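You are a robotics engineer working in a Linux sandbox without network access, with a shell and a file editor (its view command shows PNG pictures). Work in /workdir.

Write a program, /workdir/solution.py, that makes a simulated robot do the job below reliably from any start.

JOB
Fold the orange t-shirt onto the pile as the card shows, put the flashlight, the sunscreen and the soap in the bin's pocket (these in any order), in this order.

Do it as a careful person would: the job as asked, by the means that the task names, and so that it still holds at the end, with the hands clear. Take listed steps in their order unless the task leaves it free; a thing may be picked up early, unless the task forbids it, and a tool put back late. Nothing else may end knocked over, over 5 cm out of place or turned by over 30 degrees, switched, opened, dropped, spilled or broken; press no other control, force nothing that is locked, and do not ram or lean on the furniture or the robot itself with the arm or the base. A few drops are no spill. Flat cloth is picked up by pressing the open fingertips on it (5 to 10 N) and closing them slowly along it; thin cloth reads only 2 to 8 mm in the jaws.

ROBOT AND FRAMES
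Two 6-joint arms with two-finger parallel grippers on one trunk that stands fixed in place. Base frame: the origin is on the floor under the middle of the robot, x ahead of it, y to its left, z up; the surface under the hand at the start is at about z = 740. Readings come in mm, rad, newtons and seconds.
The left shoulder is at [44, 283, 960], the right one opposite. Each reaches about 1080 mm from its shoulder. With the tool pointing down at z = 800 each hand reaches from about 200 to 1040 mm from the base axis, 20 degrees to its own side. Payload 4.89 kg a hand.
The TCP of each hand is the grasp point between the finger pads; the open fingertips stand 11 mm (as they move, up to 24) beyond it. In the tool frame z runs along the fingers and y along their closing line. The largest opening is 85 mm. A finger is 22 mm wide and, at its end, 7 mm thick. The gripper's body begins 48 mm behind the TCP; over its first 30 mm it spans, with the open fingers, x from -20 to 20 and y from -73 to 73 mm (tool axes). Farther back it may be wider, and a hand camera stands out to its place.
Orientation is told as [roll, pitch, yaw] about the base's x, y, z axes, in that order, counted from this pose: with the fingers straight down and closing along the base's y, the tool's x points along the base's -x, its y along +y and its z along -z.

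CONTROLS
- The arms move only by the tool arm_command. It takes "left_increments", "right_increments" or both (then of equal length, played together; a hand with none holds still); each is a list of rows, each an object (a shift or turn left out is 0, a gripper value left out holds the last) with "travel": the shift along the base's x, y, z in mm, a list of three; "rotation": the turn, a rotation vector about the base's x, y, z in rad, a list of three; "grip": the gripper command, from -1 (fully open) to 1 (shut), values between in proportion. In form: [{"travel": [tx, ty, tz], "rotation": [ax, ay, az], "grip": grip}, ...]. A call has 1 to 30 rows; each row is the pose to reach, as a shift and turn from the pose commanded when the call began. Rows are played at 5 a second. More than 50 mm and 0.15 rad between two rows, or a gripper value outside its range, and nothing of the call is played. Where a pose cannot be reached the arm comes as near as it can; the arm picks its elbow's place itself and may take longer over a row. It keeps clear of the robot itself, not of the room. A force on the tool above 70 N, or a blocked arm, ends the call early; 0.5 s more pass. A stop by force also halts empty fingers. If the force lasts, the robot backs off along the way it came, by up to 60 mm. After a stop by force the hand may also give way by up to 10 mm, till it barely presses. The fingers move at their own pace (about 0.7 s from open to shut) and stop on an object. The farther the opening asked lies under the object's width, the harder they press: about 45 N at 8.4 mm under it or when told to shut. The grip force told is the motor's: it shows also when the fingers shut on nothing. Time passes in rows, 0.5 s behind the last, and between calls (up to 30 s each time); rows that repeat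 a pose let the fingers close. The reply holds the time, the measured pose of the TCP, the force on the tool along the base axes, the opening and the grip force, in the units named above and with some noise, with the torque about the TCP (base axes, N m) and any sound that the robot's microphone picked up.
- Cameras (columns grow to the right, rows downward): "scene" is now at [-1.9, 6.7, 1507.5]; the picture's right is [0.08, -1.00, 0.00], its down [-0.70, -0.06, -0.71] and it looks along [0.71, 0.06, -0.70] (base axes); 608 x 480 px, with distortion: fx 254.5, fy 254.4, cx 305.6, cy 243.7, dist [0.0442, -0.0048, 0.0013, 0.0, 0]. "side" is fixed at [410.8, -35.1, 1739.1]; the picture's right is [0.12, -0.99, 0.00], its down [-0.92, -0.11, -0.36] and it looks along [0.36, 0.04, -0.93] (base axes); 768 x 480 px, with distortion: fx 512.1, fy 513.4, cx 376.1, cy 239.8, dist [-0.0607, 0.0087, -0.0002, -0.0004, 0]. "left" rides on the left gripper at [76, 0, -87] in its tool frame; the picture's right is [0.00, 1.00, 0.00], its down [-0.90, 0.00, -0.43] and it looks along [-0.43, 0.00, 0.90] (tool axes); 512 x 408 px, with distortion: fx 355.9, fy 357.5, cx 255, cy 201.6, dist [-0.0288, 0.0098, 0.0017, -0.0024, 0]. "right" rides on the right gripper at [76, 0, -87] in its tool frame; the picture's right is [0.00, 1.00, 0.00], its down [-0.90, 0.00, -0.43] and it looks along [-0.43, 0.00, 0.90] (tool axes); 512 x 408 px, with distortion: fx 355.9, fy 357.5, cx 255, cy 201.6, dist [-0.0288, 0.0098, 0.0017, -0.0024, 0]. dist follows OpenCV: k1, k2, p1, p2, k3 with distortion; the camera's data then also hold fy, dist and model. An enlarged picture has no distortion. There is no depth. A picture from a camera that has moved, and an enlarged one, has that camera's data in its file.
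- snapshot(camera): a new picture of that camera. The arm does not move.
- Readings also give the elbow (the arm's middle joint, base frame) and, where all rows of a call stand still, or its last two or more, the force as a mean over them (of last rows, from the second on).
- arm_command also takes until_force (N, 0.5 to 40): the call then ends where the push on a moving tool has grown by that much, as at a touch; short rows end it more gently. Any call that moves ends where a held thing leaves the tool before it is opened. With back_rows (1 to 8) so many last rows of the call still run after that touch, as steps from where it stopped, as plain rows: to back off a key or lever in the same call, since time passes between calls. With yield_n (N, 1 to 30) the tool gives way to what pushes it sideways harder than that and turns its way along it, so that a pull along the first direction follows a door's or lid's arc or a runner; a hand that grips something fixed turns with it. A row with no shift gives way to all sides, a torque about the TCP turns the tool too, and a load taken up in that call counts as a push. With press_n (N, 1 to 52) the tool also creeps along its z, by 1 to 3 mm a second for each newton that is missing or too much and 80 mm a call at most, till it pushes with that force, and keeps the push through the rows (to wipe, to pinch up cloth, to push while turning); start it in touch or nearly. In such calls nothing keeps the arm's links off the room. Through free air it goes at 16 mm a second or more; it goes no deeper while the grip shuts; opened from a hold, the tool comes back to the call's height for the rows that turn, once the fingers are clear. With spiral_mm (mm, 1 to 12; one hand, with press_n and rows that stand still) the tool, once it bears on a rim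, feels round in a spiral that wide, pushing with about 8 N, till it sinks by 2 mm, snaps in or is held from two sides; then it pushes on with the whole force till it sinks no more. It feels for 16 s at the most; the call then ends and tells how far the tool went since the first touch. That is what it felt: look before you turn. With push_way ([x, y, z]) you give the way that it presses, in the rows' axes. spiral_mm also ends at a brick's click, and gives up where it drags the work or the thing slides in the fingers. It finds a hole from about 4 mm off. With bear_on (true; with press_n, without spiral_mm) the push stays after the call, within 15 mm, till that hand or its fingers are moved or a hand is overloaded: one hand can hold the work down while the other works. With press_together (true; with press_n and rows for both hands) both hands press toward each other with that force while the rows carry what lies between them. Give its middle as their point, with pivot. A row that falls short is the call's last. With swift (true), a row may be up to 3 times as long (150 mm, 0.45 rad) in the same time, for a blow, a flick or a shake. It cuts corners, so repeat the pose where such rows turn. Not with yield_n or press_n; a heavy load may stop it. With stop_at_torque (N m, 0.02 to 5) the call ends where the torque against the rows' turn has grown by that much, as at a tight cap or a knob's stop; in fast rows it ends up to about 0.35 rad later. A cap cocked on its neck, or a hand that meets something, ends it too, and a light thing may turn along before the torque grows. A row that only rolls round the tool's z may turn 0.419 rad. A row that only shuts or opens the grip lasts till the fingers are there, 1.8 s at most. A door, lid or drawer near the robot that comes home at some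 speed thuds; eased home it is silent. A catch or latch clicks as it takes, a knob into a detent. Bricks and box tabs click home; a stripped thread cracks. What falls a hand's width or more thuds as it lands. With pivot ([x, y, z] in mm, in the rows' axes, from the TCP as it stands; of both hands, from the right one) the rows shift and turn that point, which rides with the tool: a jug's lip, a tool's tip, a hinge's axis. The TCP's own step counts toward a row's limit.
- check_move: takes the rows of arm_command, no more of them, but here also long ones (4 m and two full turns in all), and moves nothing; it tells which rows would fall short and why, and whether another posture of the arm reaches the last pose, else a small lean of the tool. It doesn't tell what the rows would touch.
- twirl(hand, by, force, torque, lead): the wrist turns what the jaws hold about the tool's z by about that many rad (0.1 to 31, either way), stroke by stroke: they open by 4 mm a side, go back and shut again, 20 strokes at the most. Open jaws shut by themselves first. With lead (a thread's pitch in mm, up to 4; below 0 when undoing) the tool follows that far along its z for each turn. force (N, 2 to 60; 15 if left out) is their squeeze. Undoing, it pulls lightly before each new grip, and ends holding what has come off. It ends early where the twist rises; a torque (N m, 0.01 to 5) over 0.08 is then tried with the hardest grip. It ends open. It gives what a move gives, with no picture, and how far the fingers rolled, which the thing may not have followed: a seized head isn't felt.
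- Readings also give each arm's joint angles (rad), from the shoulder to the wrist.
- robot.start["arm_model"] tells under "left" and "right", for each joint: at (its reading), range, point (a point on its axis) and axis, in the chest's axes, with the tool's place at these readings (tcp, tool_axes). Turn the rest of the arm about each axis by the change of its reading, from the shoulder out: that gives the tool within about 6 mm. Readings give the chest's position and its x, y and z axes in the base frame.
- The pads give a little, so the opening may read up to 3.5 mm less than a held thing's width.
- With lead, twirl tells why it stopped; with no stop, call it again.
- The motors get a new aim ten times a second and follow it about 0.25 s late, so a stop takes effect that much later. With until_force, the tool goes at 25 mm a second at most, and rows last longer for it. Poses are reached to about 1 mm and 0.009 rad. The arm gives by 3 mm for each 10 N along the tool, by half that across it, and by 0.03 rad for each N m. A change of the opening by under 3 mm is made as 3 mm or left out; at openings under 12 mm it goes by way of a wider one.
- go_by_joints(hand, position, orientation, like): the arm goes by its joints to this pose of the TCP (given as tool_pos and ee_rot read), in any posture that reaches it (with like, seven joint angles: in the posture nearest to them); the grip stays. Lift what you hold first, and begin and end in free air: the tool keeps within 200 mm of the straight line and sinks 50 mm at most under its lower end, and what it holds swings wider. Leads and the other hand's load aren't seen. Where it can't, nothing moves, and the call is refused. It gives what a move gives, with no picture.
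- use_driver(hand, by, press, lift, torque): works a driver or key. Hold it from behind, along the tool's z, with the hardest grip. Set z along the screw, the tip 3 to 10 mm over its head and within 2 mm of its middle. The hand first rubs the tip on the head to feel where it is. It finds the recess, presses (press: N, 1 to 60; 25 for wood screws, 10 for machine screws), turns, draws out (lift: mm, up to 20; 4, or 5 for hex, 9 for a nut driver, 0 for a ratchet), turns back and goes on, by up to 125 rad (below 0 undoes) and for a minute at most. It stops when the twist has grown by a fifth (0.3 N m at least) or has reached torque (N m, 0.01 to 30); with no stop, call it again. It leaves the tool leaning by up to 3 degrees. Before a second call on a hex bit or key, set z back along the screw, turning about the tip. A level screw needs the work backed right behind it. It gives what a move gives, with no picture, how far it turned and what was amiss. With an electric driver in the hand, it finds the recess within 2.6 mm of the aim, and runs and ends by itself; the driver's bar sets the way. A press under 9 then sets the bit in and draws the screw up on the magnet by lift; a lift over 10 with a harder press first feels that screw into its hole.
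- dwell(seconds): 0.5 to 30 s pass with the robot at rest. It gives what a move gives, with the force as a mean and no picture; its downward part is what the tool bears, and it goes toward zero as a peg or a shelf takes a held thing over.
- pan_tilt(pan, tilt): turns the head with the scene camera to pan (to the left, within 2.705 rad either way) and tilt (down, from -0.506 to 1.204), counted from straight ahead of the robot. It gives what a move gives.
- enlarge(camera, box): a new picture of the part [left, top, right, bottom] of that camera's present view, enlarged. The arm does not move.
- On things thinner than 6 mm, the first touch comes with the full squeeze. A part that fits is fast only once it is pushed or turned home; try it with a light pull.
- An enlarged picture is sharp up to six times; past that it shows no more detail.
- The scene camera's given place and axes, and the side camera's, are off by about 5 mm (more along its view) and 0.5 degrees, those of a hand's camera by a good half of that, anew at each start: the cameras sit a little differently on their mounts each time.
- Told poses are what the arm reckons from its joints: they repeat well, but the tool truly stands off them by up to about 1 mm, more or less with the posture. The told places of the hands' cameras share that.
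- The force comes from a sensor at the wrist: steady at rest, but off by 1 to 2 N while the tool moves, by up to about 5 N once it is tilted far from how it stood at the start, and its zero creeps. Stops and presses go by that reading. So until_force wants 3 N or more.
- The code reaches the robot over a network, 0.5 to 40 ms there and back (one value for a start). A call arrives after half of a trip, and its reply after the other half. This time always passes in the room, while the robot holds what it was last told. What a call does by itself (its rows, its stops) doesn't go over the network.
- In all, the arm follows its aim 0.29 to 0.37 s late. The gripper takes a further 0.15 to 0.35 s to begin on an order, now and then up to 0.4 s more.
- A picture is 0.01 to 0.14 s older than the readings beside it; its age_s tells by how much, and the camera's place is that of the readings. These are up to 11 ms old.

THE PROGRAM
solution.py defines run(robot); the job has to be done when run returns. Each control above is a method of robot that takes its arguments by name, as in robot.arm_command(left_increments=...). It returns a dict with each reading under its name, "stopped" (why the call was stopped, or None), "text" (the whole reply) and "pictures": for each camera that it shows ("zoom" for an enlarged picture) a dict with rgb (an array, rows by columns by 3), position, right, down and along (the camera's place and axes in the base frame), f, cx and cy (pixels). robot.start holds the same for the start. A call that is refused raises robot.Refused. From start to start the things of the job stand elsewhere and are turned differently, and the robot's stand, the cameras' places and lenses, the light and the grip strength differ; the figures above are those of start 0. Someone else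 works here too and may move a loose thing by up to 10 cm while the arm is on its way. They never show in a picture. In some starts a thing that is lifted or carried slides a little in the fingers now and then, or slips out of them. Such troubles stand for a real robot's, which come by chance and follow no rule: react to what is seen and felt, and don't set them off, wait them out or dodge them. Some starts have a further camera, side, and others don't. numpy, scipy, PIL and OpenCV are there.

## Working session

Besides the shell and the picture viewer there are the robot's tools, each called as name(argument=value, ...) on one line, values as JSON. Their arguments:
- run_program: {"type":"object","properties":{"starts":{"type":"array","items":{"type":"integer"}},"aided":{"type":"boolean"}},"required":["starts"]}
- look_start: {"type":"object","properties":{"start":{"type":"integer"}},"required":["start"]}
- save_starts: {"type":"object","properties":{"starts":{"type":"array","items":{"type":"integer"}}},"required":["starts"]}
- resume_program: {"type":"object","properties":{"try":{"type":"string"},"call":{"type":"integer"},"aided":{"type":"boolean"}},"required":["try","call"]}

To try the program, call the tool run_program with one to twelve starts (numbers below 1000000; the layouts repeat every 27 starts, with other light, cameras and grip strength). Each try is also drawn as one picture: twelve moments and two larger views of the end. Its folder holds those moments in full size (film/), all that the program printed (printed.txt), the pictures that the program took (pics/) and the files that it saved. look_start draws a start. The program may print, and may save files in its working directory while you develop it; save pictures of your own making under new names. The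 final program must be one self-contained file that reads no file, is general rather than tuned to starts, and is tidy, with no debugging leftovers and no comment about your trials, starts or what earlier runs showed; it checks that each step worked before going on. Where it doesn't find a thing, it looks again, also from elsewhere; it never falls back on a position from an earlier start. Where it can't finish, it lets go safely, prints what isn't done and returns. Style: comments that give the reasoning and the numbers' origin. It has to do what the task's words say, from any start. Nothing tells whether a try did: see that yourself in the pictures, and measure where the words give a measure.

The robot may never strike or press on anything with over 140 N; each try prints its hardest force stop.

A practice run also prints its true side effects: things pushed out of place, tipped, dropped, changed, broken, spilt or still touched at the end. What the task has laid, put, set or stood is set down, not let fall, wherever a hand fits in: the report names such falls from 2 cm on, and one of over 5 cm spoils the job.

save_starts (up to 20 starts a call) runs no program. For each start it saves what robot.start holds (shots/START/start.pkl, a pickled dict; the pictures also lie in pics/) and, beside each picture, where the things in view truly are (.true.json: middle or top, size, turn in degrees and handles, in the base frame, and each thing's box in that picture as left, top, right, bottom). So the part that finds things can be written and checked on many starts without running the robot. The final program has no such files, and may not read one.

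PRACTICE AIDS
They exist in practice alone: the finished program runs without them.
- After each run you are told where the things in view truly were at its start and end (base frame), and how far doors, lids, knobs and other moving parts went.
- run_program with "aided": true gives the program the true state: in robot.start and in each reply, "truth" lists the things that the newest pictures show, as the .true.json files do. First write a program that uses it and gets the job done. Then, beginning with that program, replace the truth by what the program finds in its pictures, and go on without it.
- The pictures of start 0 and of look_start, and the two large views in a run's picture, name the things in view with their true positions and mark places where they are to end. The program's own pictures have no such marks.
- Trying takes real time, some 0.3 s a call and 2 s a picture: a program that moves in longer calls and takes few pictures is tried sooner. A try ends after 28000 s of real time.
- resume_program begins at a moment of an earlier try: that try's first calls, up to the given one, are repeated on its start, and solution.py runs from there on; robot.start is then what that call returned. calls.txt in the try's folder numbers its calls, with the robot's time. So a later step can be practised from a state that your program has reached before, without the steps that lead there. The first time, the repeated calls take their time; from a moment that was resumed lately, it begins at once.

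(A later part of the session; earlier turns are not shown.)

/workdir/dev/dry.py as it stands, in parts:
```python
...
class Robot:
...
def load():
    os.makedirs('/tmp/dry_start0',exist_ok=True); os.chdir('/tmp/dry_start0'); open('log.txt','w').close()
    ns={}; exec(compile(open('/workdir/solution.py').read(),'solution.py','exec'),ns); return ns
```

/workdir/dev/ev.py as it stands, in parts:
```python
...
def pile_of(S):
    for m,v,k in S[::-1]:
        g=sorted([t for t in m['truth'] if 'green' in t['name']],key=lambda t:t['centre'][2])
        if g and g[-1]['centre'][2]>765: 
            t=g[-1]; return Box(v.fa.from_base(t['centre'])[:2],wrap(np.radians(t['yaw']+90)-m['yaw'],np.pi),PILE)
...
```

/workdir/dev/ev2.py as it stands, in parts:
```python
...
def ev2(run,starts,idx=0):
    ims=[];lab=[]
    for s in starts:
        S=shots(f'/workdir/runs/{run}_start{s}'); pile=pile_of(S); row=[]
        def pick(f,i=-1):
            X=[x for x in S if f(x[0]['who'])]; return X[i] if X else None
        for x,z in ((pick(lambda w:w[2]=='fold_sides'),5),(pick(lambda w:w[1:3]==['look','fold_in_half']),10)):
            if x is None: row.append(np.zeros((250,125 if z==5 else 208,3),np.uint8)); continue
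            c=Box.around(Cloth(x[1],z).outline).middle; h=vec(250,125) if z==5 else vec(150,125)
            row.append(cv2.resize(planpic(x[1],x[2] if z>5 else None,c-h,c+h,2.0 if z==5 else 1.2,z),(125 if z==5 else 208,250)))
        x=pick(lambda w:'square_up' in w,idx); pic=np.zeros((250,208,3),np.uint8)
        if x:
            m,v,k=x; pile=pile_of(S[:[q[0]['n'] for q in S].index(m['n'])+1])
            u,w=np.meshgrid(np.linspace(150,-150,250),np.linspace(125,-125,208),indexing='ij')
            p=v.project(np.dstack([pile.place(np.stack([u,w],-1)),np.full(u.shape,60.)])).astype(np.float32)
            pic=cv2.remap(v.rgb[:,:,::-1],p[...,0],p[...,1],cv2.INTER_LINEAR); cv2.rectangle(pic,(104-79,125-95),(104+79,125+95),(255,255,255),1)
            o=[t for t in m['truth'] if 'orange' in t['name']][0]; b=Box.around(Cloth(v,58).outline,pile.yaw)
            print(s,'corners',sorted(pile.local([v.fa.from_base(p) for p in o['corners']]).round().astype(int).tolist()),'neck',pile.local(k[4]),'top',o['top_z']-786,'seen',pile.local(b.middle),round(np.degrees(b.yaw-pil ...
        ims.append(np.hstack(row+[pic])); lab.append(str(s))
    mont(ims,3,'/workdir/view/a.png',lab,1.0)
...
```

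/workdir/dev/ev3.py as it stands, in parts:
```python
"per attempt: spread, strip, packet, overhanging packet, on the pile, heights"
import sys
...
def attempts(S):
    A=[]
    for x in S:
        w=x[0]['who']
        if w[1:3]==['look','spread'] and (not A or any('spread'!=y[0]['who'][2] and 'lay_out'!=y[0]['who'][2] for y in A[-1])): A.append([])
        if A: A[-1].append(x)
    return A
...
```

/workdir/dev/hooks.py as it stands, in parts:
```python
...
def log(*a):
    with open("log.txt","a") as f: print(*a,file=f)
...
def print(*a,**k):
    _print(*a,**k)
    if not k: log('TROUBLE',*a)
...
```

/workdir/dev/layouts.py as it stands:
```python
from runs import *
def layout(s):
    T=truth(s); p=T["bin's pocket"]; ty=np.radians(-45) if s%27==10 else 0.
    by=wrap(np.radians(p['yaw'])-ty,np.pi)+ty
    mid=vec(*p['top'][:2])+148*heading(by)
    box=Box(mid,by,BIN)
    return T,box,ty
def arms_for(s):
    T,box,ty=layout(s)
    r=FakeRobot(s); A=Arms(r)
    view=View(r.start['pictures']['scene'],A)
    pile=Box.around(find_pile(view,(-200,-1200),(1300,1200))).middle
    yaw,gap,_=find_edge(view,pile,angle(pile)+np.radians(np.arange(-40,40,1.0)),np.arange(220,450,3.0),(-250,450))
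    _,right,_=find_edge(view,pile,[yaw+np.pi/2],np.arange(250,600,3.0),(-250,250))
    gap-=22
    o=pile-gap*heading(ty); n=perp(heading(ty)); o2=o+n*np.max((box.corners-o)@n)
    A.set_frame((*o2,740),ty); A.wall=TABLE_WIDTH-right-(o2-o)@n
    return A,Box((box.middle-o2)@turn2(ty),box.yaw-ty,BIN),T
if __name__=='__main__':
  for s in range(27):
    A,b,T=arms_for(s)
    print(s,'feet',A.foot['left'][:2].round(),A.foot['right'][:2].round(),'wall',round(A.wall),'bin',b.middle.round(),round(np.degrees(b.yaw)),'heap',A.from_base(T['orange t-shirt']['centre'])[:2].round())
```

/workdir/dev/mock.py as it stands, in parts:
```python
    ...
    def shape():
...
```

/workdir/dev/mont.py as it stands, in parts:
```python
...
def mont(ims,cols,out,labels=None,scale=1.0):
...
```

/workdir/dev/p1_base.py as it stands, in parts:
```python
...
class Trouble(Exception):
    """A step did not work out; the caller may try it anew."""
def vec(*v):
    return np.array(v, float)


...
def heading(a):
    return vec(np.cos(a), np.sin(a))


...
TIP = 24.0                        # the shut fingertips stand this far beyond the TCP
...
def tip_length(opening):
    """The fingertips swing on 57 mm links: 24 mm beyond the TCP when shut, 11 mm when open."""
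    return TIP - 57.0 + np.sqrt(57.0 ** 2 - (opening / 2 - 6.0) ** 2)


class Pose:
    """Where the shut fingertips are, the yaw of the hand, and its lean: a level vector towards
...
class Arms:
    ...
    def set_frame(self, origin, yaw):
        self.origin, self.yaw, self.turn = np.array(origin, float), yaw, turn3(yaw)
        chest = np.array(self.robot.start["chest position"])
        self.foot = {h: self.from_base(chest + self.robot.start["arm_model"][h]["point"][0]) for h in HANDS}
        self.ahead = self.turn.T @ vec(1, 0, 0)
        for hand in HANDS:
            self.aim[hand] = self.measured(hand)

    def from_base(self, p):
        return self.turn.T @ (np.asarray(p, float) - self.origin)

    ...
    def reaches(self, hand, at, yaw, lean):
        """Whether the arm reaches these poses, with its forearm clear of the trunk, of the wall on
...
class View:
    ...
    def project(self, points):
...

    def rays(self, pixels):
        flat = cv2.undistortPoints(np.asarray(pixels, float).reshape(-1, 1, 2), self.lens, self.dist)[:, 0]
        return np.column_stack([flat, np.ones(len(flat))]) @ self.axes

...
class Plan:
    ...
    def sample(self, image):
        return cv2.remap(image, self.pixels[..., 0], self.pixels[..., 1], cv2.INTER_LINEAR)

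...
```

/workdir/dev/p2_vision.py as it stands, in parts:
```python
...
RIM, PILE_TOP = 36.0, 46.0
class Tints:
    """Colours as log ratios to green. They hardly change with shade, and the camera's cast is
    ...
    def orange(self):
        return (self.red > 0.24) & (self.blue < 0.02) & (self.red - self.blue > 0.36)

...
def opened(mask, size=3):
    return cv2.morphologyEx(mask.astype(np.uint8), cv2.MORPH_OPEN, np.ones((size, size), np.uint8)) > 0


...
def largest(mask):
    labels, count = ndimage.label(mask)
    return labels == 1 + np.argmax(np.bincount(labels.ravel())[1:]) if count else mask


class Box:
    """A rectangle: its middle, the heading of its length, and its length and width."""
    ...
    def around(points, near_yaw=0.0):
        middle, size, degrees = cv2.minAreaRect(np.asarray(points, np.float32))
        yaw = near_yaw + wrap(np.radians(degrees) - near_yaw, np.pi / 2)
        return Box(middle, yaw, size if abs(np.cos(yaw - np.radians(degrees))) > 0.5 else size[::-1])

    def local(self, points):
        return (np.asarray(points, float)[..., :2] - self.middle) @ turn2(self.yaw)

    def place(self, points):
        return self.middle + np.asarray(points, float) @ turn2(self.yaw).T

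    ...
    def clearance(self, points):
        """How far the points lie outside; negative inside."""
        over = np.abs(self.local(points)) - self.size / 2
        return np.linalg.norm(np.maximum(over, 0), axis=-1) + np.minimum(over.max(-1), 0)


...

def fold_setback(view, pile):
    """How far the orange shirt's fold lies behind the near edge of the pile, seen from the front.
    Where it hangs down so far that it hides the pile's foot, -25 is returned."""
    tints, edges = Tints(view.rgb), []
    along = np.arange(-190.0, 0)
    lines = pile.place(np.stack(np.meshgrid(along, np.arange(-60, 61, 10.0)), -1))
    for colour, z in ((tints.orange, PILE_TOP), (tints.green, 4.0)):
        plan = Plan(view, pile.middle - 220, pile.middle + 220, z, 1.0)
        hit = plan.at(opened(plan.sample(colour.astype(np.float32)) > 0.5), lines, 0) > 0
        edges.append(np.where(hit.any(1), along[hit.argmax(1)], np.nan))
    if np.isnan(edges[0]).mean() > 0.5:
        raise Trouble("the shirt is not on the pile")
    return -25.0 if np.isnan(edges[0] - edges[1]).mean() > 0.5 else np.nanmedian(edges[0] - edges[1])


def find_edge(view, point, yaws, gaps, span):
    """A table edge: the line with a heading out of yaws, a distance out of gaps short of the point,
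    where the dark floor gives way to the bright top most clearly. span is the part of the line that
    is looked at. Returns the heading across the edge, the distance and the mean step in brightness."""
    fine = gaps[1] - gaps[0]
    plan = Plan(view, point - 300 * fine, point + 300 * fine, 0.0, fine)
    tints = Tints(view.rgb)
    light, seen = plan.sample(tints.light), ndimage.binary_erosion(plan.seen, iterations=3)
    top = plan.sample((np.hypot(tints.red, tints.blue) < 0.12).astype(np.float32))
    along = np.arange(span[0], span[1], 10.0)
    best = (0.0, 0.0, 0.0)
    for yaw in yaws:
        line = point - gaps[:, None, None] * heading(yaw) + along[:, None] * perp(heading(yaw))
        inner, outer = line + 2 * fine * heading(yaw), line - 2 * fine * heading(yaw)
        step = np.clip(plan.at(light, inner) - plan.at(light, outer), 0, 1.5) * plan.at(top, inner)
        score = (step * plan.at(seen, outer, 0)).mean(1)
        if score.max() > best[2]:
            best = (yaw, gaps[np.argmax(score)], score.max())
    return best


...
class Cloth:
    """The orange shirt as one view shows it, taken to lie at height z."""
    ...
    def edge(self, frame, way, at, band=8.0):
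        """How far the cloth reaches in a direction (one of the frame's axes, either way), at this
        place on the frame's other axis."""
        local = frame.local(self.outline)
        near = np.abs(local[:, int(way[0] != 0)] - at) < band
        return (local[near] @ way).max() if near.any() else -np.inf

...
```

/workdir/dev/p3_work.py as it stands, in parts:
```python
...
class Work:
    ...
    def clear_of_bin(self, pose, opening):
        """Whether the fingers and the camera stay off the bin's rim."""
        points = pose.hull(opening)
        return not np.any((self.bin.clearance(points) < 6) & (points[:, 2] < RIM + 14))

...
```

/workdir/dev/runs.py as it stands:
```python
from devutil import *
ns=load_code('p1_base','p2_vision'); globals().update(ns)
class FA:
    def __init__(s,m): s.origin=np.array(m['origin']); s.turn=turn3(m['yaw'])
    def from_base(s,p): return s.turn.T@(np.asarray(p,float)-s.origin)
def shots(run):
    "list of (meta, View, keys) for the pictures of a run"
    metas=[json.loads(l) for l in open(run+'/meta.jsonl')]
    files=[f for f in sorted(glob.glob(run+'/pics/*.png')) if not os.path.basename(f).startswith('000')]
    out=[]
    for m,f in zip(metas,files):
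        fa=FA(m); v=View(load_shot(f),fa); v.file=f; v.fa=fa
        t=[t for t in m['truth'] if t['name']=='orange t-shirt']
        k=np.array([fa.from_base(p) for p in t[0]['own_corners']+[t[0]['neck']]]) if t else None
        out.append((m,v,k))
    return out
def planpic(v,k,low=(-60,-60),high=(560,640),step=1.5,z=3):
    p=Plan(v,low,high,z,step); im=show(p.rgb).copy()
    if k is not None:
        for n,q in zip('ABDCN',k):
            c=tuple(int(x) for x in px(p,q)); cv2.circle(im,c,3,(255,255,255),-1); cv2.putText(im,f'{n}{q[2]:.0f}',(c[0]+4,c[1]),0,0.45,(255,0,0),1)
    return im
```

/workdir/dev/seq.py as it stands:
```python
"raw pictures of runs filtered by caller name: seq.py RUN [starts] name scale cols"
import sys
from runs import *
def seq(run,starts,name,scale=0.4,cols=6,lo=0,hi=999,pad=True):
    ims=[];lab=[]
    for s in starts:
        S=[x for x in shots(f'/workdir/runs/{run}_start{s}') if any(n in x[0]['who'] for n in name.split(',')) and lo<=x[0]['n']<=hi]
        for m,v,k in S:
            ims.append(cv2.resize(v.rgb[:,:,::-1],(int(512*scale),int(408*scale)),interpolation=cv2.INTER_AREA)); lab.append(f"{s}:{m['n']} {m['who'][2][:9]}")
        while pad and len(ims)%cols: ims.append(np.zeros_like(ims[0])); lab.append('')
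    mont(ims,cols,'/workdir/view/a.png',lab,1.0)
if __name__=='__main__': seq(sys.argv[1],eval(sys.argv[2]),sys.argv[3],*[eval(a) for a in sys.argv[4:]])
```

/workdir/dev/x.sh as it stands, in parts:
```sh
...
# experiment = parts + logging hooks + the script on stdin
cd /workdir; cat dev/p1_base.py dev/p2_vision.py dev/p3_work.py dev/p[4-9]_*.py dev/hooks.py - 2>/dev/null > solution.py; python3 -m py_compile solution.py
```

View /workdir/view/a.png

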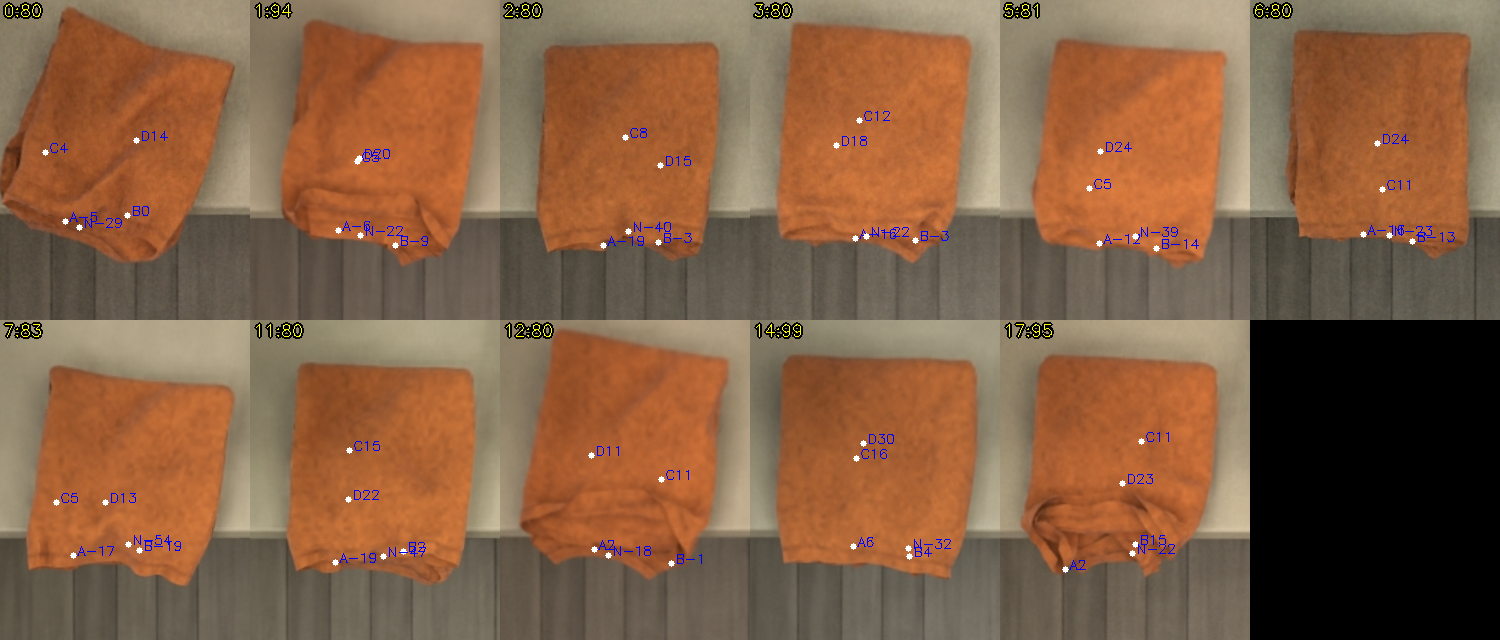

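```bash
cd /workdir/dev; cat > t1.py <<'E'
from dry import *
import layouts
for s in (7,14,17,21,24):
    ns=load(); Box=ns['Box']; A0,b,T=layouts.arms_for(s); globals().update({k:ns[k] for k in ('heading','TIP','tip_length','Pose','vec')})
    r=Robot(s,None); w=ns['Job'](r); A=w.arms; A.set_frame(A0.origin,A0.yaw); A.wall=A0.wall; w.bin=Box(b.middle,b.yaw,ns['BIN'])
    y=max(245,270-w.bin.clearance((340,0)))+5
    print(s,y)
    for yy in (y,(y+122)/2,122):
      for spot in ((50,-58),):
        row=''
        for tilt in np.arange(0,1.15,0.1):
            yaws=np.arange(-3,3,0.1)
            z=11*abs(np.sin(tilt))-(TIP-tip_length(85.))*np.cos(tilt); at=vec(28+spot[0],yy+spot[1],z)
            n=[0,0,0]
            for sg in (1,-1):
                lean=sg*tilt*heading(yaws).T
                g=A.reaches('right',at,yaws,lean); g2=g&A.reaches('right',at+(0,0,65),yaws,lean)
                n[0]+=g.sum(); n[1]+=g2.sum(); n[2]+=sum(w.clear_of_bin(Pose(at,a,l),85.) for a,l in zip(yaws[g2],lean[g2]))
            row+=' %.1f:%d/%d/%d'%(tilt,*n)
        print('  ',round(yy),row)
E
python3 t1.py
```

```text
7 250
   250  0.0:0/0/0 0.1:0/0/0 0.2:0/0/0 0.3:0/0/0 0.4:0/0/0 0.5:2/2/2 0.6:14/14/14 0.7:19/19/19 0.8:16/16/16 0.9:2/2/2 1.0:1/1/1 1.1:1/1/1
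   186  0.0:0/0/0 0.1:0/0/0 0.2:0/0/0 0.3:14/11/11 0.4:23/23/19 0.5:27/27/21 0.6:29/29/23 0.7:31/31/24 0.8:29/29/22 0.9:10/10/9 1.0:6/6/6 1.1:6/6/6
   122  0.0:0/0/0 0.1:23/15/11 0.2:37/33/22 0.3:41/39/20 0.4:43/41/21 0.5:44/43/20 0.6:44/44/19 0.7:34/34/11 0.8:25/25/11 0.9:19/19/12 1.0:15/15/11 1.1:14/14/11
14 250
   250  0.0:0/0/0 0.1:0/0/0 0.2:0/0/0 0.3:0/0/0 0.4:0/0/0 0.5:0/0/0 0.6:0/0/0 0.7:0/0/0 0.8:0/0/0 0.9:0/0/0 1.0:0/0/0 1.1:0/0/0
   186  0.0:0/0/0 0.1:0/0/0 0.2:0/0/0 0.3:0/0/0 0.4:0/0/0 0.5:9/9/8 0.6:17/17/14 0.7:21/21/16 0.8:16/16/11 0.9:1/1/1 1.0:0/0/0 1.1:1/1/1
   122  0.0:0/0/0 0.1:0/0/0 0.2:0/0/0 0.3:20/19/10 0.4:28/26/11 0.5:31/30/13 0.6:32/32/10 0.7:20/20/3 0.8:12/12/5 0.9:7/7/6 1.0:5/5/4 1.1:5/5/4
17 271.31708043775313
   271  0.0:0/0/0 0.1:0/0/0 0.2:0/0/0 0.3:0/0/0 0.4:0/0/0 0.5:0/0/0 0.6:7/7/7 0.7:13/13/13 0.8:9/9/9 0.9:0/0/0 1.0:0/0/0 1.1:0/0/0
   197  0.0:0/0/0 0.1:0/0/0 0.2:0/0/0 0.3:13/11/11 0.4:23/22/22 0.5:27/27/27 0.6:30/30/22 0.7:31/31/22 0.8:25/25/16 0.9:11/11/8 1.0:5/5/5 1.1:4/4/4
   122  0.0:0/0/0 0.1:38/29/29 0.2:44/40/40 0.3:45/42/30 0.4:46/44/29 0.5:46/44/24 0.6:46/45/19 0.7:33/33/12 0.8:23/23/10 0.9:17/17/10 1.0:15/15/11 1.1:12/12/10
21 266.10201689817836
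   266  0.0:0/0/0 0.1:0/0/0 0.2:0/0/0 0.3:0/0/0 0.4:0/0/0 0.5:0/0/0 0.6:0/0/0 0.7:11/11/11 0.8:7/7/7 0.9:0/0/0 1.0:0/0/0 1.1:0/0/0
   194  0.0:0/0/0 0.1:0/0/0 0.2:0/0/0 0.3:3/0/0 0.4:20/20/20 0.5:25/25/25 0.6:27/27/21 0.7:29/29/23 0.8:24/24/17 0.9:8/8/6 1.0:3/3/3 1.1:3/3/3
   122  0.0:0/0/0 0.1:25/17/17 0.2:37/33/33 0.3:41/39/30 0.4:43/41/31 0.5:43/42/31 0.6:43/43/27 0.7:30/30/13 0.8:22/22/13 0.9:16/16/12 1.0:12/12/11 1.1:11/11/11
24 257.1516425271531
   257  0.0:0/0/0 0.1:0/0/0 0.2:0/0/0 0.3:0/0/0 0.4:0/0/0 0.5:0/0/0 0.6:6/6/6 0.7:13/13/13 0.8:10/10/10 0.9:0/0/0 1.0:0/0/0 1.1:0/0/0
   190  0.0:0/0/0 0.1:0/0/0 0.2:0/0/0 0.3:5/0/0 0.4:20/19/17 0.5:25/25/21 0.6:28/28/23 0.7:30/30/24 0.8:24/24/18 0.9:8/8/6 1.0:4/4/4 1.1:4/4/4
   122  0.0:0/0/0 0.1:18/8/6 0.2:34/30/21 0.3:38/37/21 0.4:41/40/23 0.5:42/41/22 0.6:42/42/19 0.7:30/30/11 0.8:21/21/12 0.9:15/15/12 1.0:13/13/12 1.1:11/11/11
```

```bash
cd /workdir; for r in 020 018 017; do for d in $(ls -d runs/${r}_start* | sort -t t -k3 -n); do echo "${d##*/} $(grep -E "arm_ (bite|carry)<(lay_on_pile|fold_in_half)" $d/log.txt | sed -E 's/.*arm_ (.)[a-z]*<(.).* w([0-9.]+) R.* w([0-9.]+).*/\1\2 \3,\4/' | awk '$2+0<16' | awk '{if($1!=p)printf "%s %s  ",$1,$2; p=$1}' | cut -c1-120)"; done; done; cd dev; python3 seq.py 020 "[2,3,6,12,14,17]" close_up 0.75 4 0 999 False
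```

```text
020_start0 bf 3.6,3.6  cf 3.6,3.6  bl 6.3,6.3  cl 6.3,6.1  
020_start1 bf 4.8,3.2  cf 4.5,3.2  bl 7.2,7.5  cl 6.8,7.5  
020_start2 bf 4.3,3.5  cf 4.3,3.5  bl 6.7,8.1  cl 6.7,7.5  
020_start3 bf 7.1,6.3  cf 7.1,6.1  bl 8.8,8.0  cl 8.4,7.6  
020_start5 bf 4.4,4.4  cf 4.4,4.4  bl 7.1,7.6  cl 7.1,7.6  
020_start6 bf 6.5,6.5  cf 6.0,6.5  bl 7.2,7.9  cl 7.2,7.7  
020_start7 bf 4.0,4.3  cf 4.0,4.3  bl 7.6,8.6  cl 7.6,8.3  
020_start11 bf 5.2,4.4  cf 4.4,4.0  bl 8.0,8.0  cl 7.6,7.6  bf 6.0,4.8  cf 6.0,4.4  bl 7.2,7.2  cl 7.2,6.8  
020_start12 bf 6.0,6.4  cf 4.8,6.4  bl 8.0,8.8  cl 7.6,8.4  
020_start14 bf 5.9,3.5  cf 5.9,3.5  bl 5.9,7.7  cl 5.9,7.7  
020_start17 bf 4.9,6.8  cf 4.9,6.5  bl 6.8,3.5  cl 6.8,3.5  
020_start21 
018_start0 cf 4.0,4.0  cl 7.1,6.1  
018_start1 cf 6.5,3.5  cl 4.8,6.8  
018_start2 cf 4.9,4.1  cl 8.4,6.4  
018_start3 cf 6.3,6.3  cl 7.1,7.6  
018_start4 cf 6.0,2.4  cl 6.3,7.5  
018_start5 cf 4.4,3.7  cl 8.1,8.1  
018_start7 
018_start8 cf 7.2,4.4  cl 8.0,8.0  
018_start9 cf 4.4,4.7  cl 7.3,8.1  
018_start13 cf 4.4,4.0  cl 6.8,6.8  
018_start14 cf 3.3,4.8  cl 7.9,7.9  
018_start17 
017_start0 cf 3.6,3.1  cl 4.8,5.7  
017_start1 
017_start2 cf 2.9,2.3  cl 5.2,7.2  
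017_start3 cf 4.4,2.3  cl 5.2,5.2  
017_start4 
017_start5 
017_start7 
017_start8 
017_start9 
017_start13 cf 3.5,3.3  cl 6.4,6.4  
017_start14 
017_start17 cf 3.5,3.2  cl 4.3,5.1  
```

View /workdir/view/a.png

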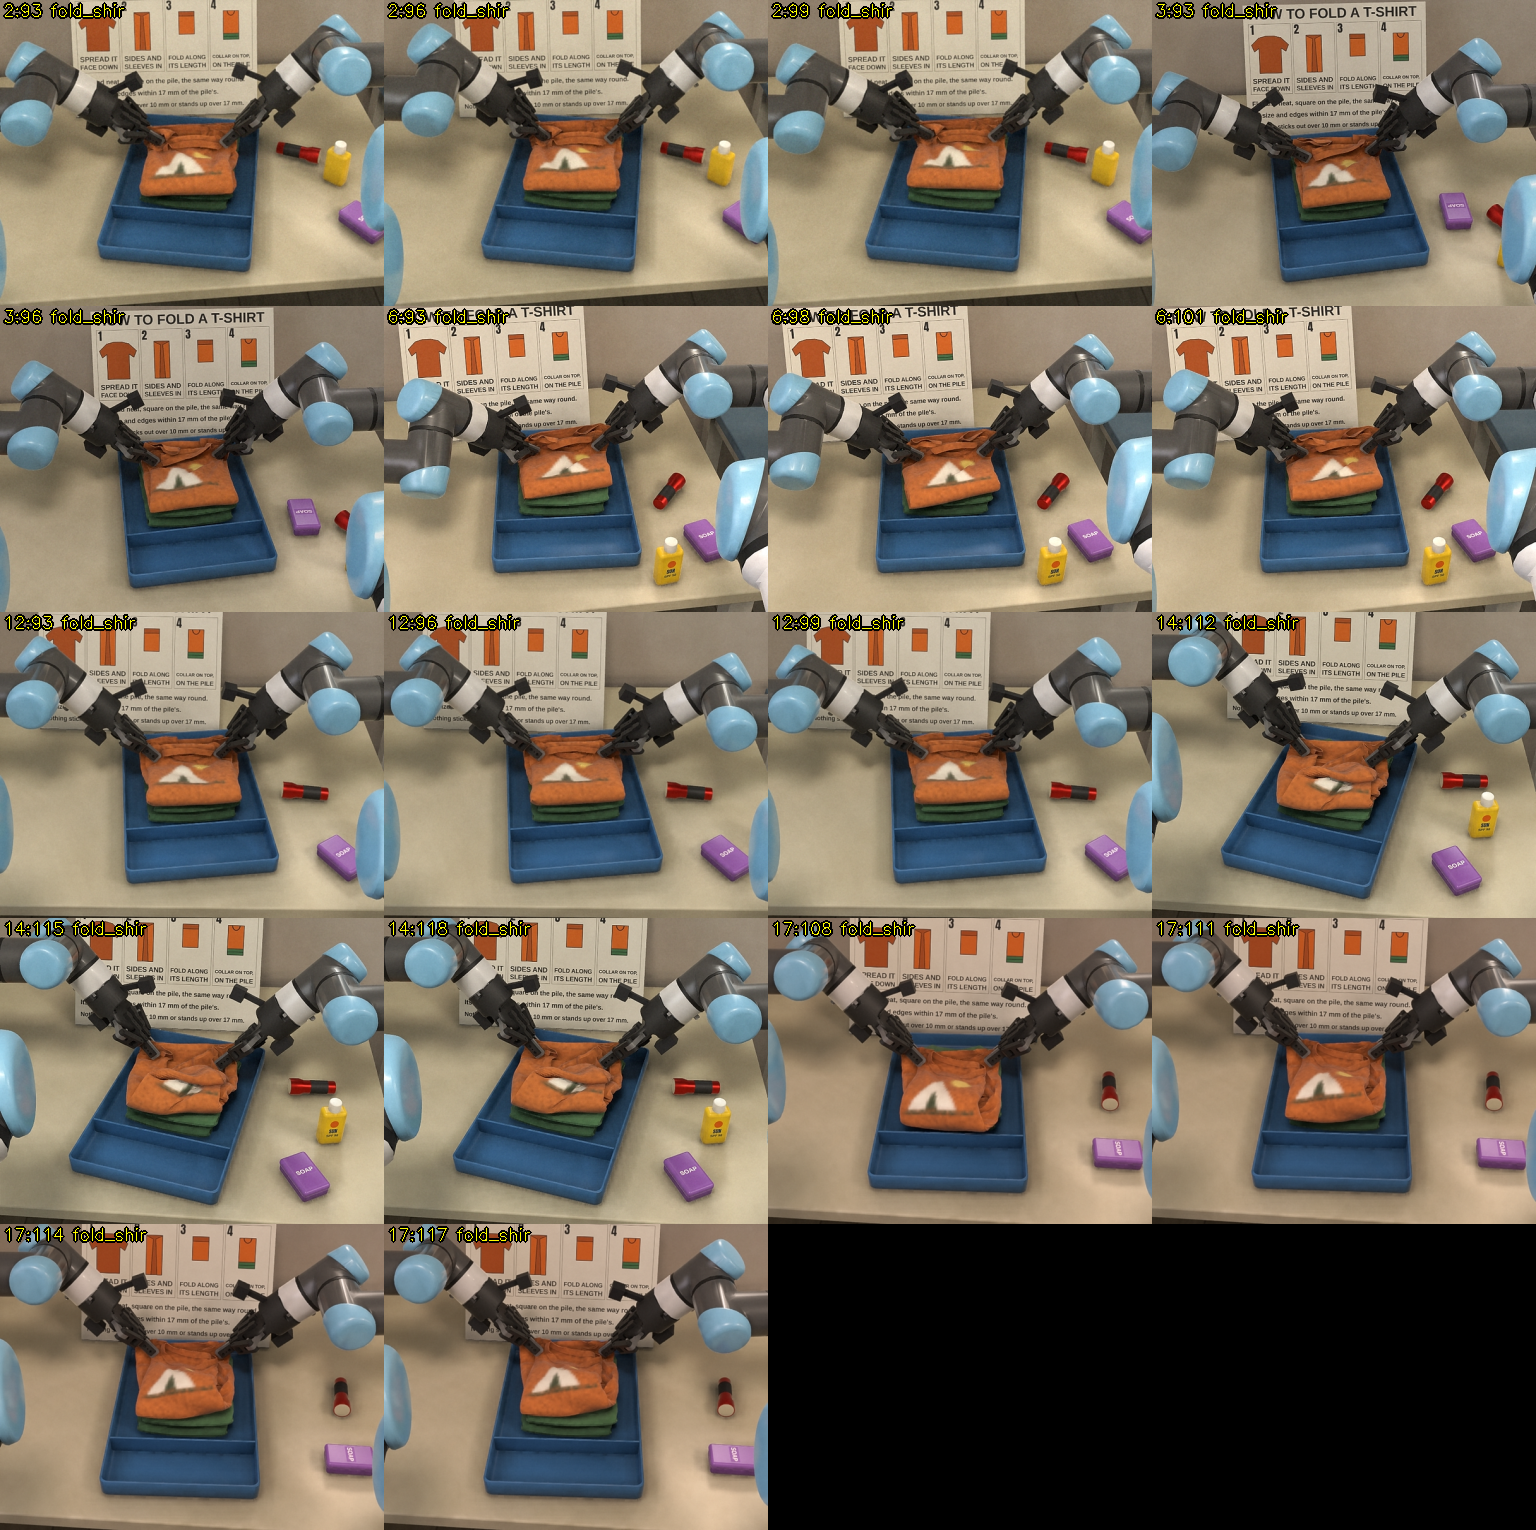

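```bash
cd /workdir/dev; mkdir -p old/v20; cp p*.py hooks.py mock.py old/v20/; python3 - <<'E'
s=open('p2_vision.py').read()
a=s.index('def fold_setback'); b=s.index('def find_edge')
s=s[:a]+'''def front_of(view, pile, mask, foot, top):
    """Where the near edge of a folded shirt lies in the pile's frame: the middle of it, and its turn.
    mask is the shirt in this view from the front, whose outline is at the height foot along the near
    edge and at the height top along the sides."""
    along, across = np.arange(-190.0, 30), np.arange(-140.0, 141)
    grid = pile.place(np.stack(np.meshgrid(along, across), -1))
    low, high = (largest(opened(view.sample(mask.astype(np.float32), grid, z) > 0.5, 5)) for z in (foot, top))
    if low.sum() < 6000:
        raise Trouble("the shirt's near edge is not in view")
    near = np.where(low.any(1), low.argmax(1), np.nan)
    # The corners are round: the sides count from 30 to 70 mm behind the edge, and the edge for 130 mm.
    sides = high[:, int(np.nanmedian(near)) + 30:][:, :40]
    middle = np.median(across[sides.argmax(0)] + across[::-1][sides[::-1].argmax(0)]) / 2
    straight = (np.abs(across - middle) < 65) & low.any(1)
    slope, x = np.polyfit(across[straight] - middle, along[0] + near[straight], 1)
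    return vec(x, middle, -slope)


def relief(views, pile):
    """The heights of what lies on the pile, in a 2 mm grid: at each place, the level at which these
    views show the same grain. Places where they agree at no level are left out."""
    grid = pile.place(np.stack(np.meshgrid(np.arange(-100, 91, 2.0), np.arange(-80, 81, 2.0)), -1))
    lights = [np.log(view.rgb[..., :2].mean(-1, np.float32) + 4) for view in views]
    grains = [ndimage.gaussian_filter(light, 0.8) - ndimage.gaussian_filter(light, 6) for light in lights]

    def likeness(a, b):
        ab, aa, bb = (ndimage.gaussian_filter(product, 4) for product in (a * b, a * a, b * b))
        return ab / np.sqrt(aa * bb + 1e-9)

    levels = np.arange(0, 75, 1.5)
    scores = np.array([np.mean([likeness(*pair) for pair in itertools.combinations(
        [view.sample(grain, grid, PILE_TOP + z) for view, grain in zip(views, grains)], 2)], 0) for z in levels])
    return ndimage.median_filter(levels[scores.argmax(0)], 7)[scores.max(0) > 0.5]


'''+s[b:]
open('p2_vision.py','w').write(s)
s=open('p1_base.py').read()
s=s.replace('''    def rays(self, pixels):''','''    def sample(self, image, places, z):
        """What an image that lies over this picture shows at a grid of places at height z."""
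        pixels = self.project(np.dstack([places, np.full(places.shape[:2], z)])).astype(np.float32)
        return cv2.remap(image, pixels[..., 0], pixels[..., 1], cv2.INTER_LINEAR)

    def rays(self, pixels):''')
open('p1_base.py','w').write(s)
E
cat > t2.py <<'E'
from ev3 import *
import time
np.set_printoptions(precision=2,suppress=True,linewidth=200)
for s in (0,1,2,3,5,6,7,11,12,14,17):
    S=shots(f'/workdir/runs/020_start{s}')
    for A in attempts(S):
        C=[x for x in A if 'close_up' in x[0]['who']]
        if not C: continue
        idx=lambda x:[q[0]['n'] for q in S].index(x[0]['n'])+1
        m,v,k=C[0]; pile=pile_of(S[:idx(C[0])]); o=[t for t in m['truth'] if 'orange' in t['name']][0]
        c=np.array(sorted(pile.local([v.fa.from_base(p) for p in o['corners']]).tolist()))[:2]; c=c[np.argsort(c[:,1])]
        f=front_of(v,pile,Tints(v.rgb).orange,46,58)
        X=[x for x in A if 'misfit' in x[0]['who'] or 'stereo' in x[0]['who']]; p2=pile_of(S[:idx(X[0])])
        t=time.time(); h=relief([x[1] for x in X],p2); t=time.time()-t; h2=relief([x[1] for x in X[1:]],p2)
        o=[t for t in X[0][0]['truth'] if 'orange' in t['name']][0]
        print(s,'front',f,'true',c.mean(0),round((c[0,0]-c[1,0])/170,2),'| top',o['top_z']-786,len(h),np.percentile(h,(50,95,98,100)),len(h2),np.percentile(h2,(50,95,98,100)),round(t,1))
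E
python3 t2.py
```

```text
0 front [-141.74   -5.      0.12] true [-127.91   -1.02] 0.03 | top 42.0 7064 [24.  36.  39.  55.5] 6652 [21.  34.5 37.5 51. ] 0.2
1 front [-109.52   -4.5     0.07] true [-118.41   -1.74] 0.02 | top 38.0 7688 [24.  33.  34.5 39. ] 7625 [25.5  33.   35.28 39.  ] 0.1
2 front [-121.96   -5.      0.16] true [-119.54   -0.82] 0.02 | top 44.0 7776 [25.5 31.5 40.5 45. ] 7776 [27.  33.  34.5 40.5] 0.1
3 front [-131.44    9.75   -0.  ] true [-115.97   -0.87] 0.04 | top 45.0 7378 [28.5  60.   68.19 73.5 ] 6944 [28.5 64.5 73.5 73.5] 0.2
5 front [-118.12   -6.5     0.18] true [-126.51   -7.82] 0.13 | top 44.0 6610 [25.5 31.5 33.  33. ] 6653 [25.5 31.5 33.  42. ] 0.1
6 front [-97.57  -1.5    0.14] true [-98.28  -7.93] 0.17 | top 38.0 7607 [28.5 40.5 48.  49.5] 7458 [31.5 40.5 42.  49.5] 0.1
7 front [-131.98   -2.      0.22] true [-128.14   -5.42] 0.11 | top 52.0 5922 [15.  39.  43.5 49.5] 5088 [15.  40.5 45.  48. ] 0.1
11 front [-131.72    6.5    -0.06] true [-126.63   12.93] -0.02 | top 36.0 7585 [19.5 30.  34.5 36. ] 7089 [21.  31.5 37.5 46.5] 0.1
11 front [-155.57    9.      0.  ] true [-136.52   12.66] 0.04 | top 41.0 6548 [18. 30. 36. 42.] 6634 [21.  33.  34.5 48. ] 0.1
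12 front [-108.02    9.     -0.05] true [-118.38    5.53] -0.04 | top 38.0 7776 [30.  36.  37.5 43.5] 7776 [31.5 43.5 45.  48. ] 0.1
14 front [-114.53   12.5     0.27] true [-119.17   -5.34] 0.19 | top 67.0 5705 [22.5 57.  60.  61.5] 4555 [19.5  61.5  68.88 72.  ] 0.1
17 front [-153.36    9.5    -0.05] true [-146.28   17.68] -0.2 | top 60.0 6894 [24.  49.5 55.5 57. ] 5779 [22.5 55.5 55.5 58.5] 0.1
```

```bash
cd /workdir/dev; cat > t2.py <<'E'
from ev3 import *
np.set_printoptions(precision=2,suppress=True,linewidth=200)
def rel(views,pile,sig=4):
    grid = pile.place(np.stack(np.meshgrid(np.arange(-100, 91, 2.0), np.arange(-80, 81, 2.0)), -1))
    lights = [np.log(view.rgb[..., :2].mean(-1, np.float32) + 4) for view in views]
    grains = [ndimage.gaussian_filter(light, 0.8) - ndimage.gaussian_filter(light, 6) for light in lights]
    def likeness(a, b):
        ab, aa, bb = (ndimage.gaussian_filter(product, sig) for product in (a * b, a * a, b * b))
        return ab / np.sqrt(aa * bb + 1e-9)
    levels = np.arange(0, 75, 1.5)
    scores = np.array([np.mean([likeness(*pair) for pair in itertools.combinations([view.sample(grain, grid, PILE_TOP + z) for view, grain in zip(views, grains)], 2)], 0) for z in levels])
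    return levels[scores.argmax(0)],scores.max(0)
ims=[];lab=[]
for s in (0,1,2,3,5,6,7,11,12,14,17):
    S=shots(f'/workdir/runs/020_start{s}')
    for A in attempts(S):
        C=[x for x in A if 'close_up' in x[0]['who']]
        if not C: continue
        idx=lambda x:[q[0]['n'] for q in S].index(x[0]['n'])+1
        out=[]
        for c in (C[0],C[-1]):
            m,v,k=c; pile=pile_of(S[:idx(c)])
            along, across = np.arange(-190.0, 60), np.arange(-140.0, 141)
            grid = pile.place(np.stack(np.meshgrid(along, across), -1))
            mk=largest(opened(v.sample(Tints(v.rgb).orange.astype(np.float32),grid,60)>0.5,5)); n=int(np.median(mk[100:180].argmax(1)))
            sd=mk[:,n+25:n+115]; mid=(across[sd.argmax(0)]+across[::-1][sd[::-1].argmax(0)])/2
            out.append(np.polyfit(along[n+25:n+115],mid,1))
        X=[x for x in A if 'misfit' in x[0]['who'] or 'stereo' in x[0]['who']]; p2=pile_of(S[:idx(X[0])])
        b=Box.around(Cloth(X[0][1],58).outline,p2.yaw); o=[t for t in X[0][0]['truth'] if 'orange' in t['name']][0]
        h,sc=rel([x[1] for x in X],p2,5)
        print(s,'sides',*out,'final',round(b.yaw-p2.yaw,2),p2.local(b.middle)[1].round(),'| top',o['top_z']-786,*[(th,int((sc>th).mean()*100),np.percentile(h[sc>th],(50,90,97,100)).tolist()) for th in (0.6,0.7)])
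        ims+= [cv2.applyColorMap(np.clip(h*4,0,255).astype(np.uint8),cv2.COLORMAP_JET).transpose(1,0,2)[::-1,::-1],cv2.cvtColor((np.clip(sc,0,1)*255).astype(np.uint8).T[::-1,::-1].copy(),cv2.COLOR_GRAY2BGR)]; lab+=[str(s),'']
mont([np.ascontiguousarray(i) for i in ims],8,'/workdir/view/a.png',lab,2.0)
E
python3 t2.py
```

```text
0 sides [ 0.04 -2.71] [-0.01 -6.64] final 0.02 8.0 | top 42.0 (0.6, 71, [22.5, 31.5, 37.5, 54.0]) (0.7, 52, [24.0, 30.0, 36.0, 48.0])
1 sides [ 0.03 -1.53] [-0.01  4.14] final 0.01 4.0 | top 38.0 (0.6, 96, [25.5, 31.5, 33.0, 37.5]) (0.7, 90, [25.5, 31.5, 33.0, 37.5])
2 sides [ 0.03 -3.86] [-0.02 -5.45] final 0.02 2.0 | top 44.0 (0.6, 99, [25.5, 30.0, 33.0, 45.0]) (0.7, 96, [25.5, 30.0, 33.0, 45.0])
3 sides [ 0.01 10.32] [-0.    9.51] final -0.02 -0.0 | top 45.0 (0.6, 87, [28.5, 34.5, 37.5, 70.5]) (0.7, 75, [28.5, 34.5, 37.5, 69.0])
5 sides [ 0.03 -3.2 ] [  0.07 -18.07] final 0.15 -19.0 | top 44.0 (0.6, 75, [27.0, 31.5, 31.5, 33.0]) (0.7, 67, [27.0, 31.5, 31.5, 33.0])
6 sides [0.03 0.15] [0.06 0.7 ] final 0.09 -8.0 | top 38.0 (0.6, 88, [30.0, 36.0, 40.5, 49.5]) (0.7, 66, [30.0, 37.5, 40.5, 49.5])
7 sides [0.05 2.1 ] [-0.06 16.15] final -0.07 19.0 | top 52.0 (0.6, 67, [15.0, 24.0, 39.0, 46.5]) (0.7, 50, [13.5, 24.0, 30.0, 46.5])
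11 sides [-0.06  1.44] [-0.15  3.9 ] final -0.11 3.0 | top 36.0 (0.6, 93, [21.0, 27.0, 31.5, 34.5]) (0.7, 79, [21.0, 27.0, 33.0, 34.5])
11 sides [-0.01  8.24] [-0.02 24.43] final -0.03 18.0 | top 41.0 (0.6, 68, [18.0, 27.0, 33.0, 42.0]) (0.7, 50, [16.5, 27.0, 34.5, 39.0])
12 sides [-0.05  7.01] [-0.07  5.86] final 0.02 1.0 | top 38.0 (0.6, 100, [30.0, 36.0, 36.0, 42.0]) (0.7, 100, [30.0, 36.0, 36.0, 42.0])
14 sides [ 0.02 12.37] [ 0.03 11.29] final 0.14 2.0 | top 67.0 (0.6, 45, [13.5, 49.5, 58.5, 61.5]) (0.7, 34, [13.5, 42.0, 58.5, 60.0])
17 sides [-0.03  6.09] [-0.02  5.09] final 0.08 6.0 | top 60.0 (0.6, 72, [22.5, 46.5, 49.5, 55.5]) (0.7, 47, [22.5, 48.0, 51.0, 55.5])
```

View /workdir/view/a.png

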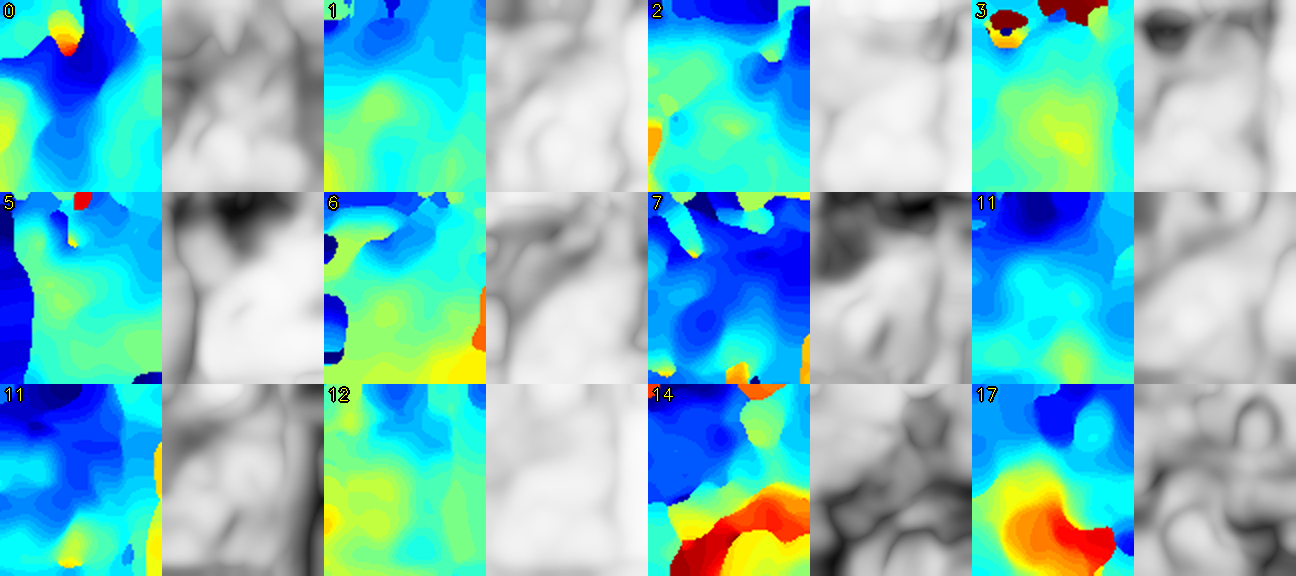

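```bash
cd /workdir/dev; cat > t3.py <<'E'
from ev3 import *
np.set_printoptions(precision=2,suppress=True,linewidth=200)
for run in ('020','018'):
  for d in sorted(glob.glob(f'/workdir/runs/{run}_start*')):
    S=shots(d)
    for A in attempts(S):
        O=[x for x in A if x[0]['who'][2:4]==['overhang','lay_on_pile']]
        C=[x for x in A if 'close_up' in x[0]['who'] or 'square_up' in x[0]['who']]
        if not C or not O: continue
        idx=lambda x:[q[0]['n'] for q in S].index(x[0]['n'])+1
        c=Cloth(O[-1][1],8); b=Box.around(c.outline); e=[c.edge(b,vec(1,0),y,12) for y in (60,-60)]
        sd=[(c.edge(b,vec(0,1),x)-c.edge(b,vec(0,-1),x))/2 for x in (-b.size[0]/2+50,0,b.size[0]/2-30)]
        m,v,k=C[0]; pile=pile_of(S[:idx(C[0])]); o=[t for t in m['truth'] if 'orange' in t['name']][0]
        q=np.array(sorted(pile.local([v.fa.from_base(p) for p in o['corners']]).tolist()))[:2]; q=q[np.argsort(q[:,1])]
        F=[x for x in A if 'misfit' in x[0]['who'] or 'square_up' in x[0]['who']][0]; p2=pile_of(S[:idx(F)]); cf=Cloth(F[1],58)
        ef=[-cf.edge(p2,vec(-1,0),y,12) for y in (60,-60)]
        print(d[-11:],len(O),'yaw %.2f'%b.yaw,'L-R at edge %.0f'%(e[0]-e[1]),'mid',np.round(sd),'| first lay R-L %.0f'%((q[0,0]-q[1,0])*120/170),'y %.0f'%q[:,1].mean(),'final R-L %.0f'%(ef[1]-ef[0]))
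E
python3 t3.py
```

```text
/020_start0 2 yaw 0.00 L-R at edge -4 mid [4. 0. 1.] | first lay R-L 4 y -1 final R-L -0
/020_start1 2 yaw -0.01 L-R at edge -2 mid [-0. -0.  2.] | first lay R-L 2 y -2 final R-L 5
020_start11 1 yaw -0.08 L-R at edge -6 mid [-0. -0.  2.] | first lay R-L -3 y 13 final R-L -12
020_start11 1 yaw -0.05 L-R at edge 0 mid [ 0. -0. -0.] | first lay R-L 5 y 13 final R-L 3
020_start12 2 yaw -0.03 L-R at edge -1 mid [-0.  1.  4.] | first lay R-L -4 y 6 final R-L 3
020_start14 2 yaw 0.00 L-R at edge -2 mid [2. 0. 1.] | first lay R-L 23 y -5 final R-L 23
020_start17 2 yaw 0.00 L-R at edge -6 mid [4. 0. 1.] | first lay R-L -24 y 18 final R-L 9
/020_start2 2 yaw 0.05 L-R at edge -5 mid [ 5.  0. -3.] | first lay R-L 2 y -1 final R-L 4
/020_start3 2 yaw 0.00 L-R at edge -2 mid [-1.  0.  1.] | first lay R-L 5 y -1 final R-L 0
/020_start5 2 yaw 0.00 L-R at edge -4 mid [ 0. -2. -2.] | first lay R-L 16 y -8 final R-L 9
/020_start6 2 yaw -0.01 L-R at edge 0 mid [-0. -0.  1.] | first lay R-L 20 y -8 final R-L 16
/020_start7 2 yaw -0.01 L-R at edge -2 mid [ 2. -1. -1.] | first lay R-L 13 y -5 final R-L -0
/018_start0 1 yaw -0.07 L-R at edge -1 mid [-0. -2. -5.] | first lay R-L -2 y 2 final R-L -6
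/018_start1 2 yaw -0.05 L-R at edge -3 mid [-0. -2. -5.] | first lay R-L -18 y 3 final R-L -19
018_start13 2 yaw 0.00 L-R at edge 4 mid [ 1. -1. -4.] | first lay R-L 11 y 3 final R-L 11
018_start14 2 yaw 0.00 L-R at edge 0 mid [-2. -1.  1.] | first lay R-L 12 y 20 final R-L 17
/018_start2 2 yaw -0.02 L-R at edge -4 mid [ 1. -1. -0.] | first lay R-L 2 y 4 final R-L -0
/018_start3 2 yaw 0.00 L-R at edge 0 mid [ 1. -3. -5.] | first lay R-L 10 y 3 final R-L 12
/018_start4 1 yaw -0.10 L-R at edge 0 mid [-1.  1.  0.] | first lay R-L -4 y -2 final R-L -1
/018_start5 1 yaw -0.09 L-R at edge -5 mid [-0. -0. -0.] | first lay R-L -7 y 4 final R-L -0
/018_start8 1 yaw -0.05 L-R at edge 0 mid [0. 0. 0.] | first lay R-L 13 y -1 final R-L 11
/018_start9 1 yaw -0.03 L-R at edge -2 mid [-0. -0. -0.] | first lay R-L 1 y -2 final R-L -1
```

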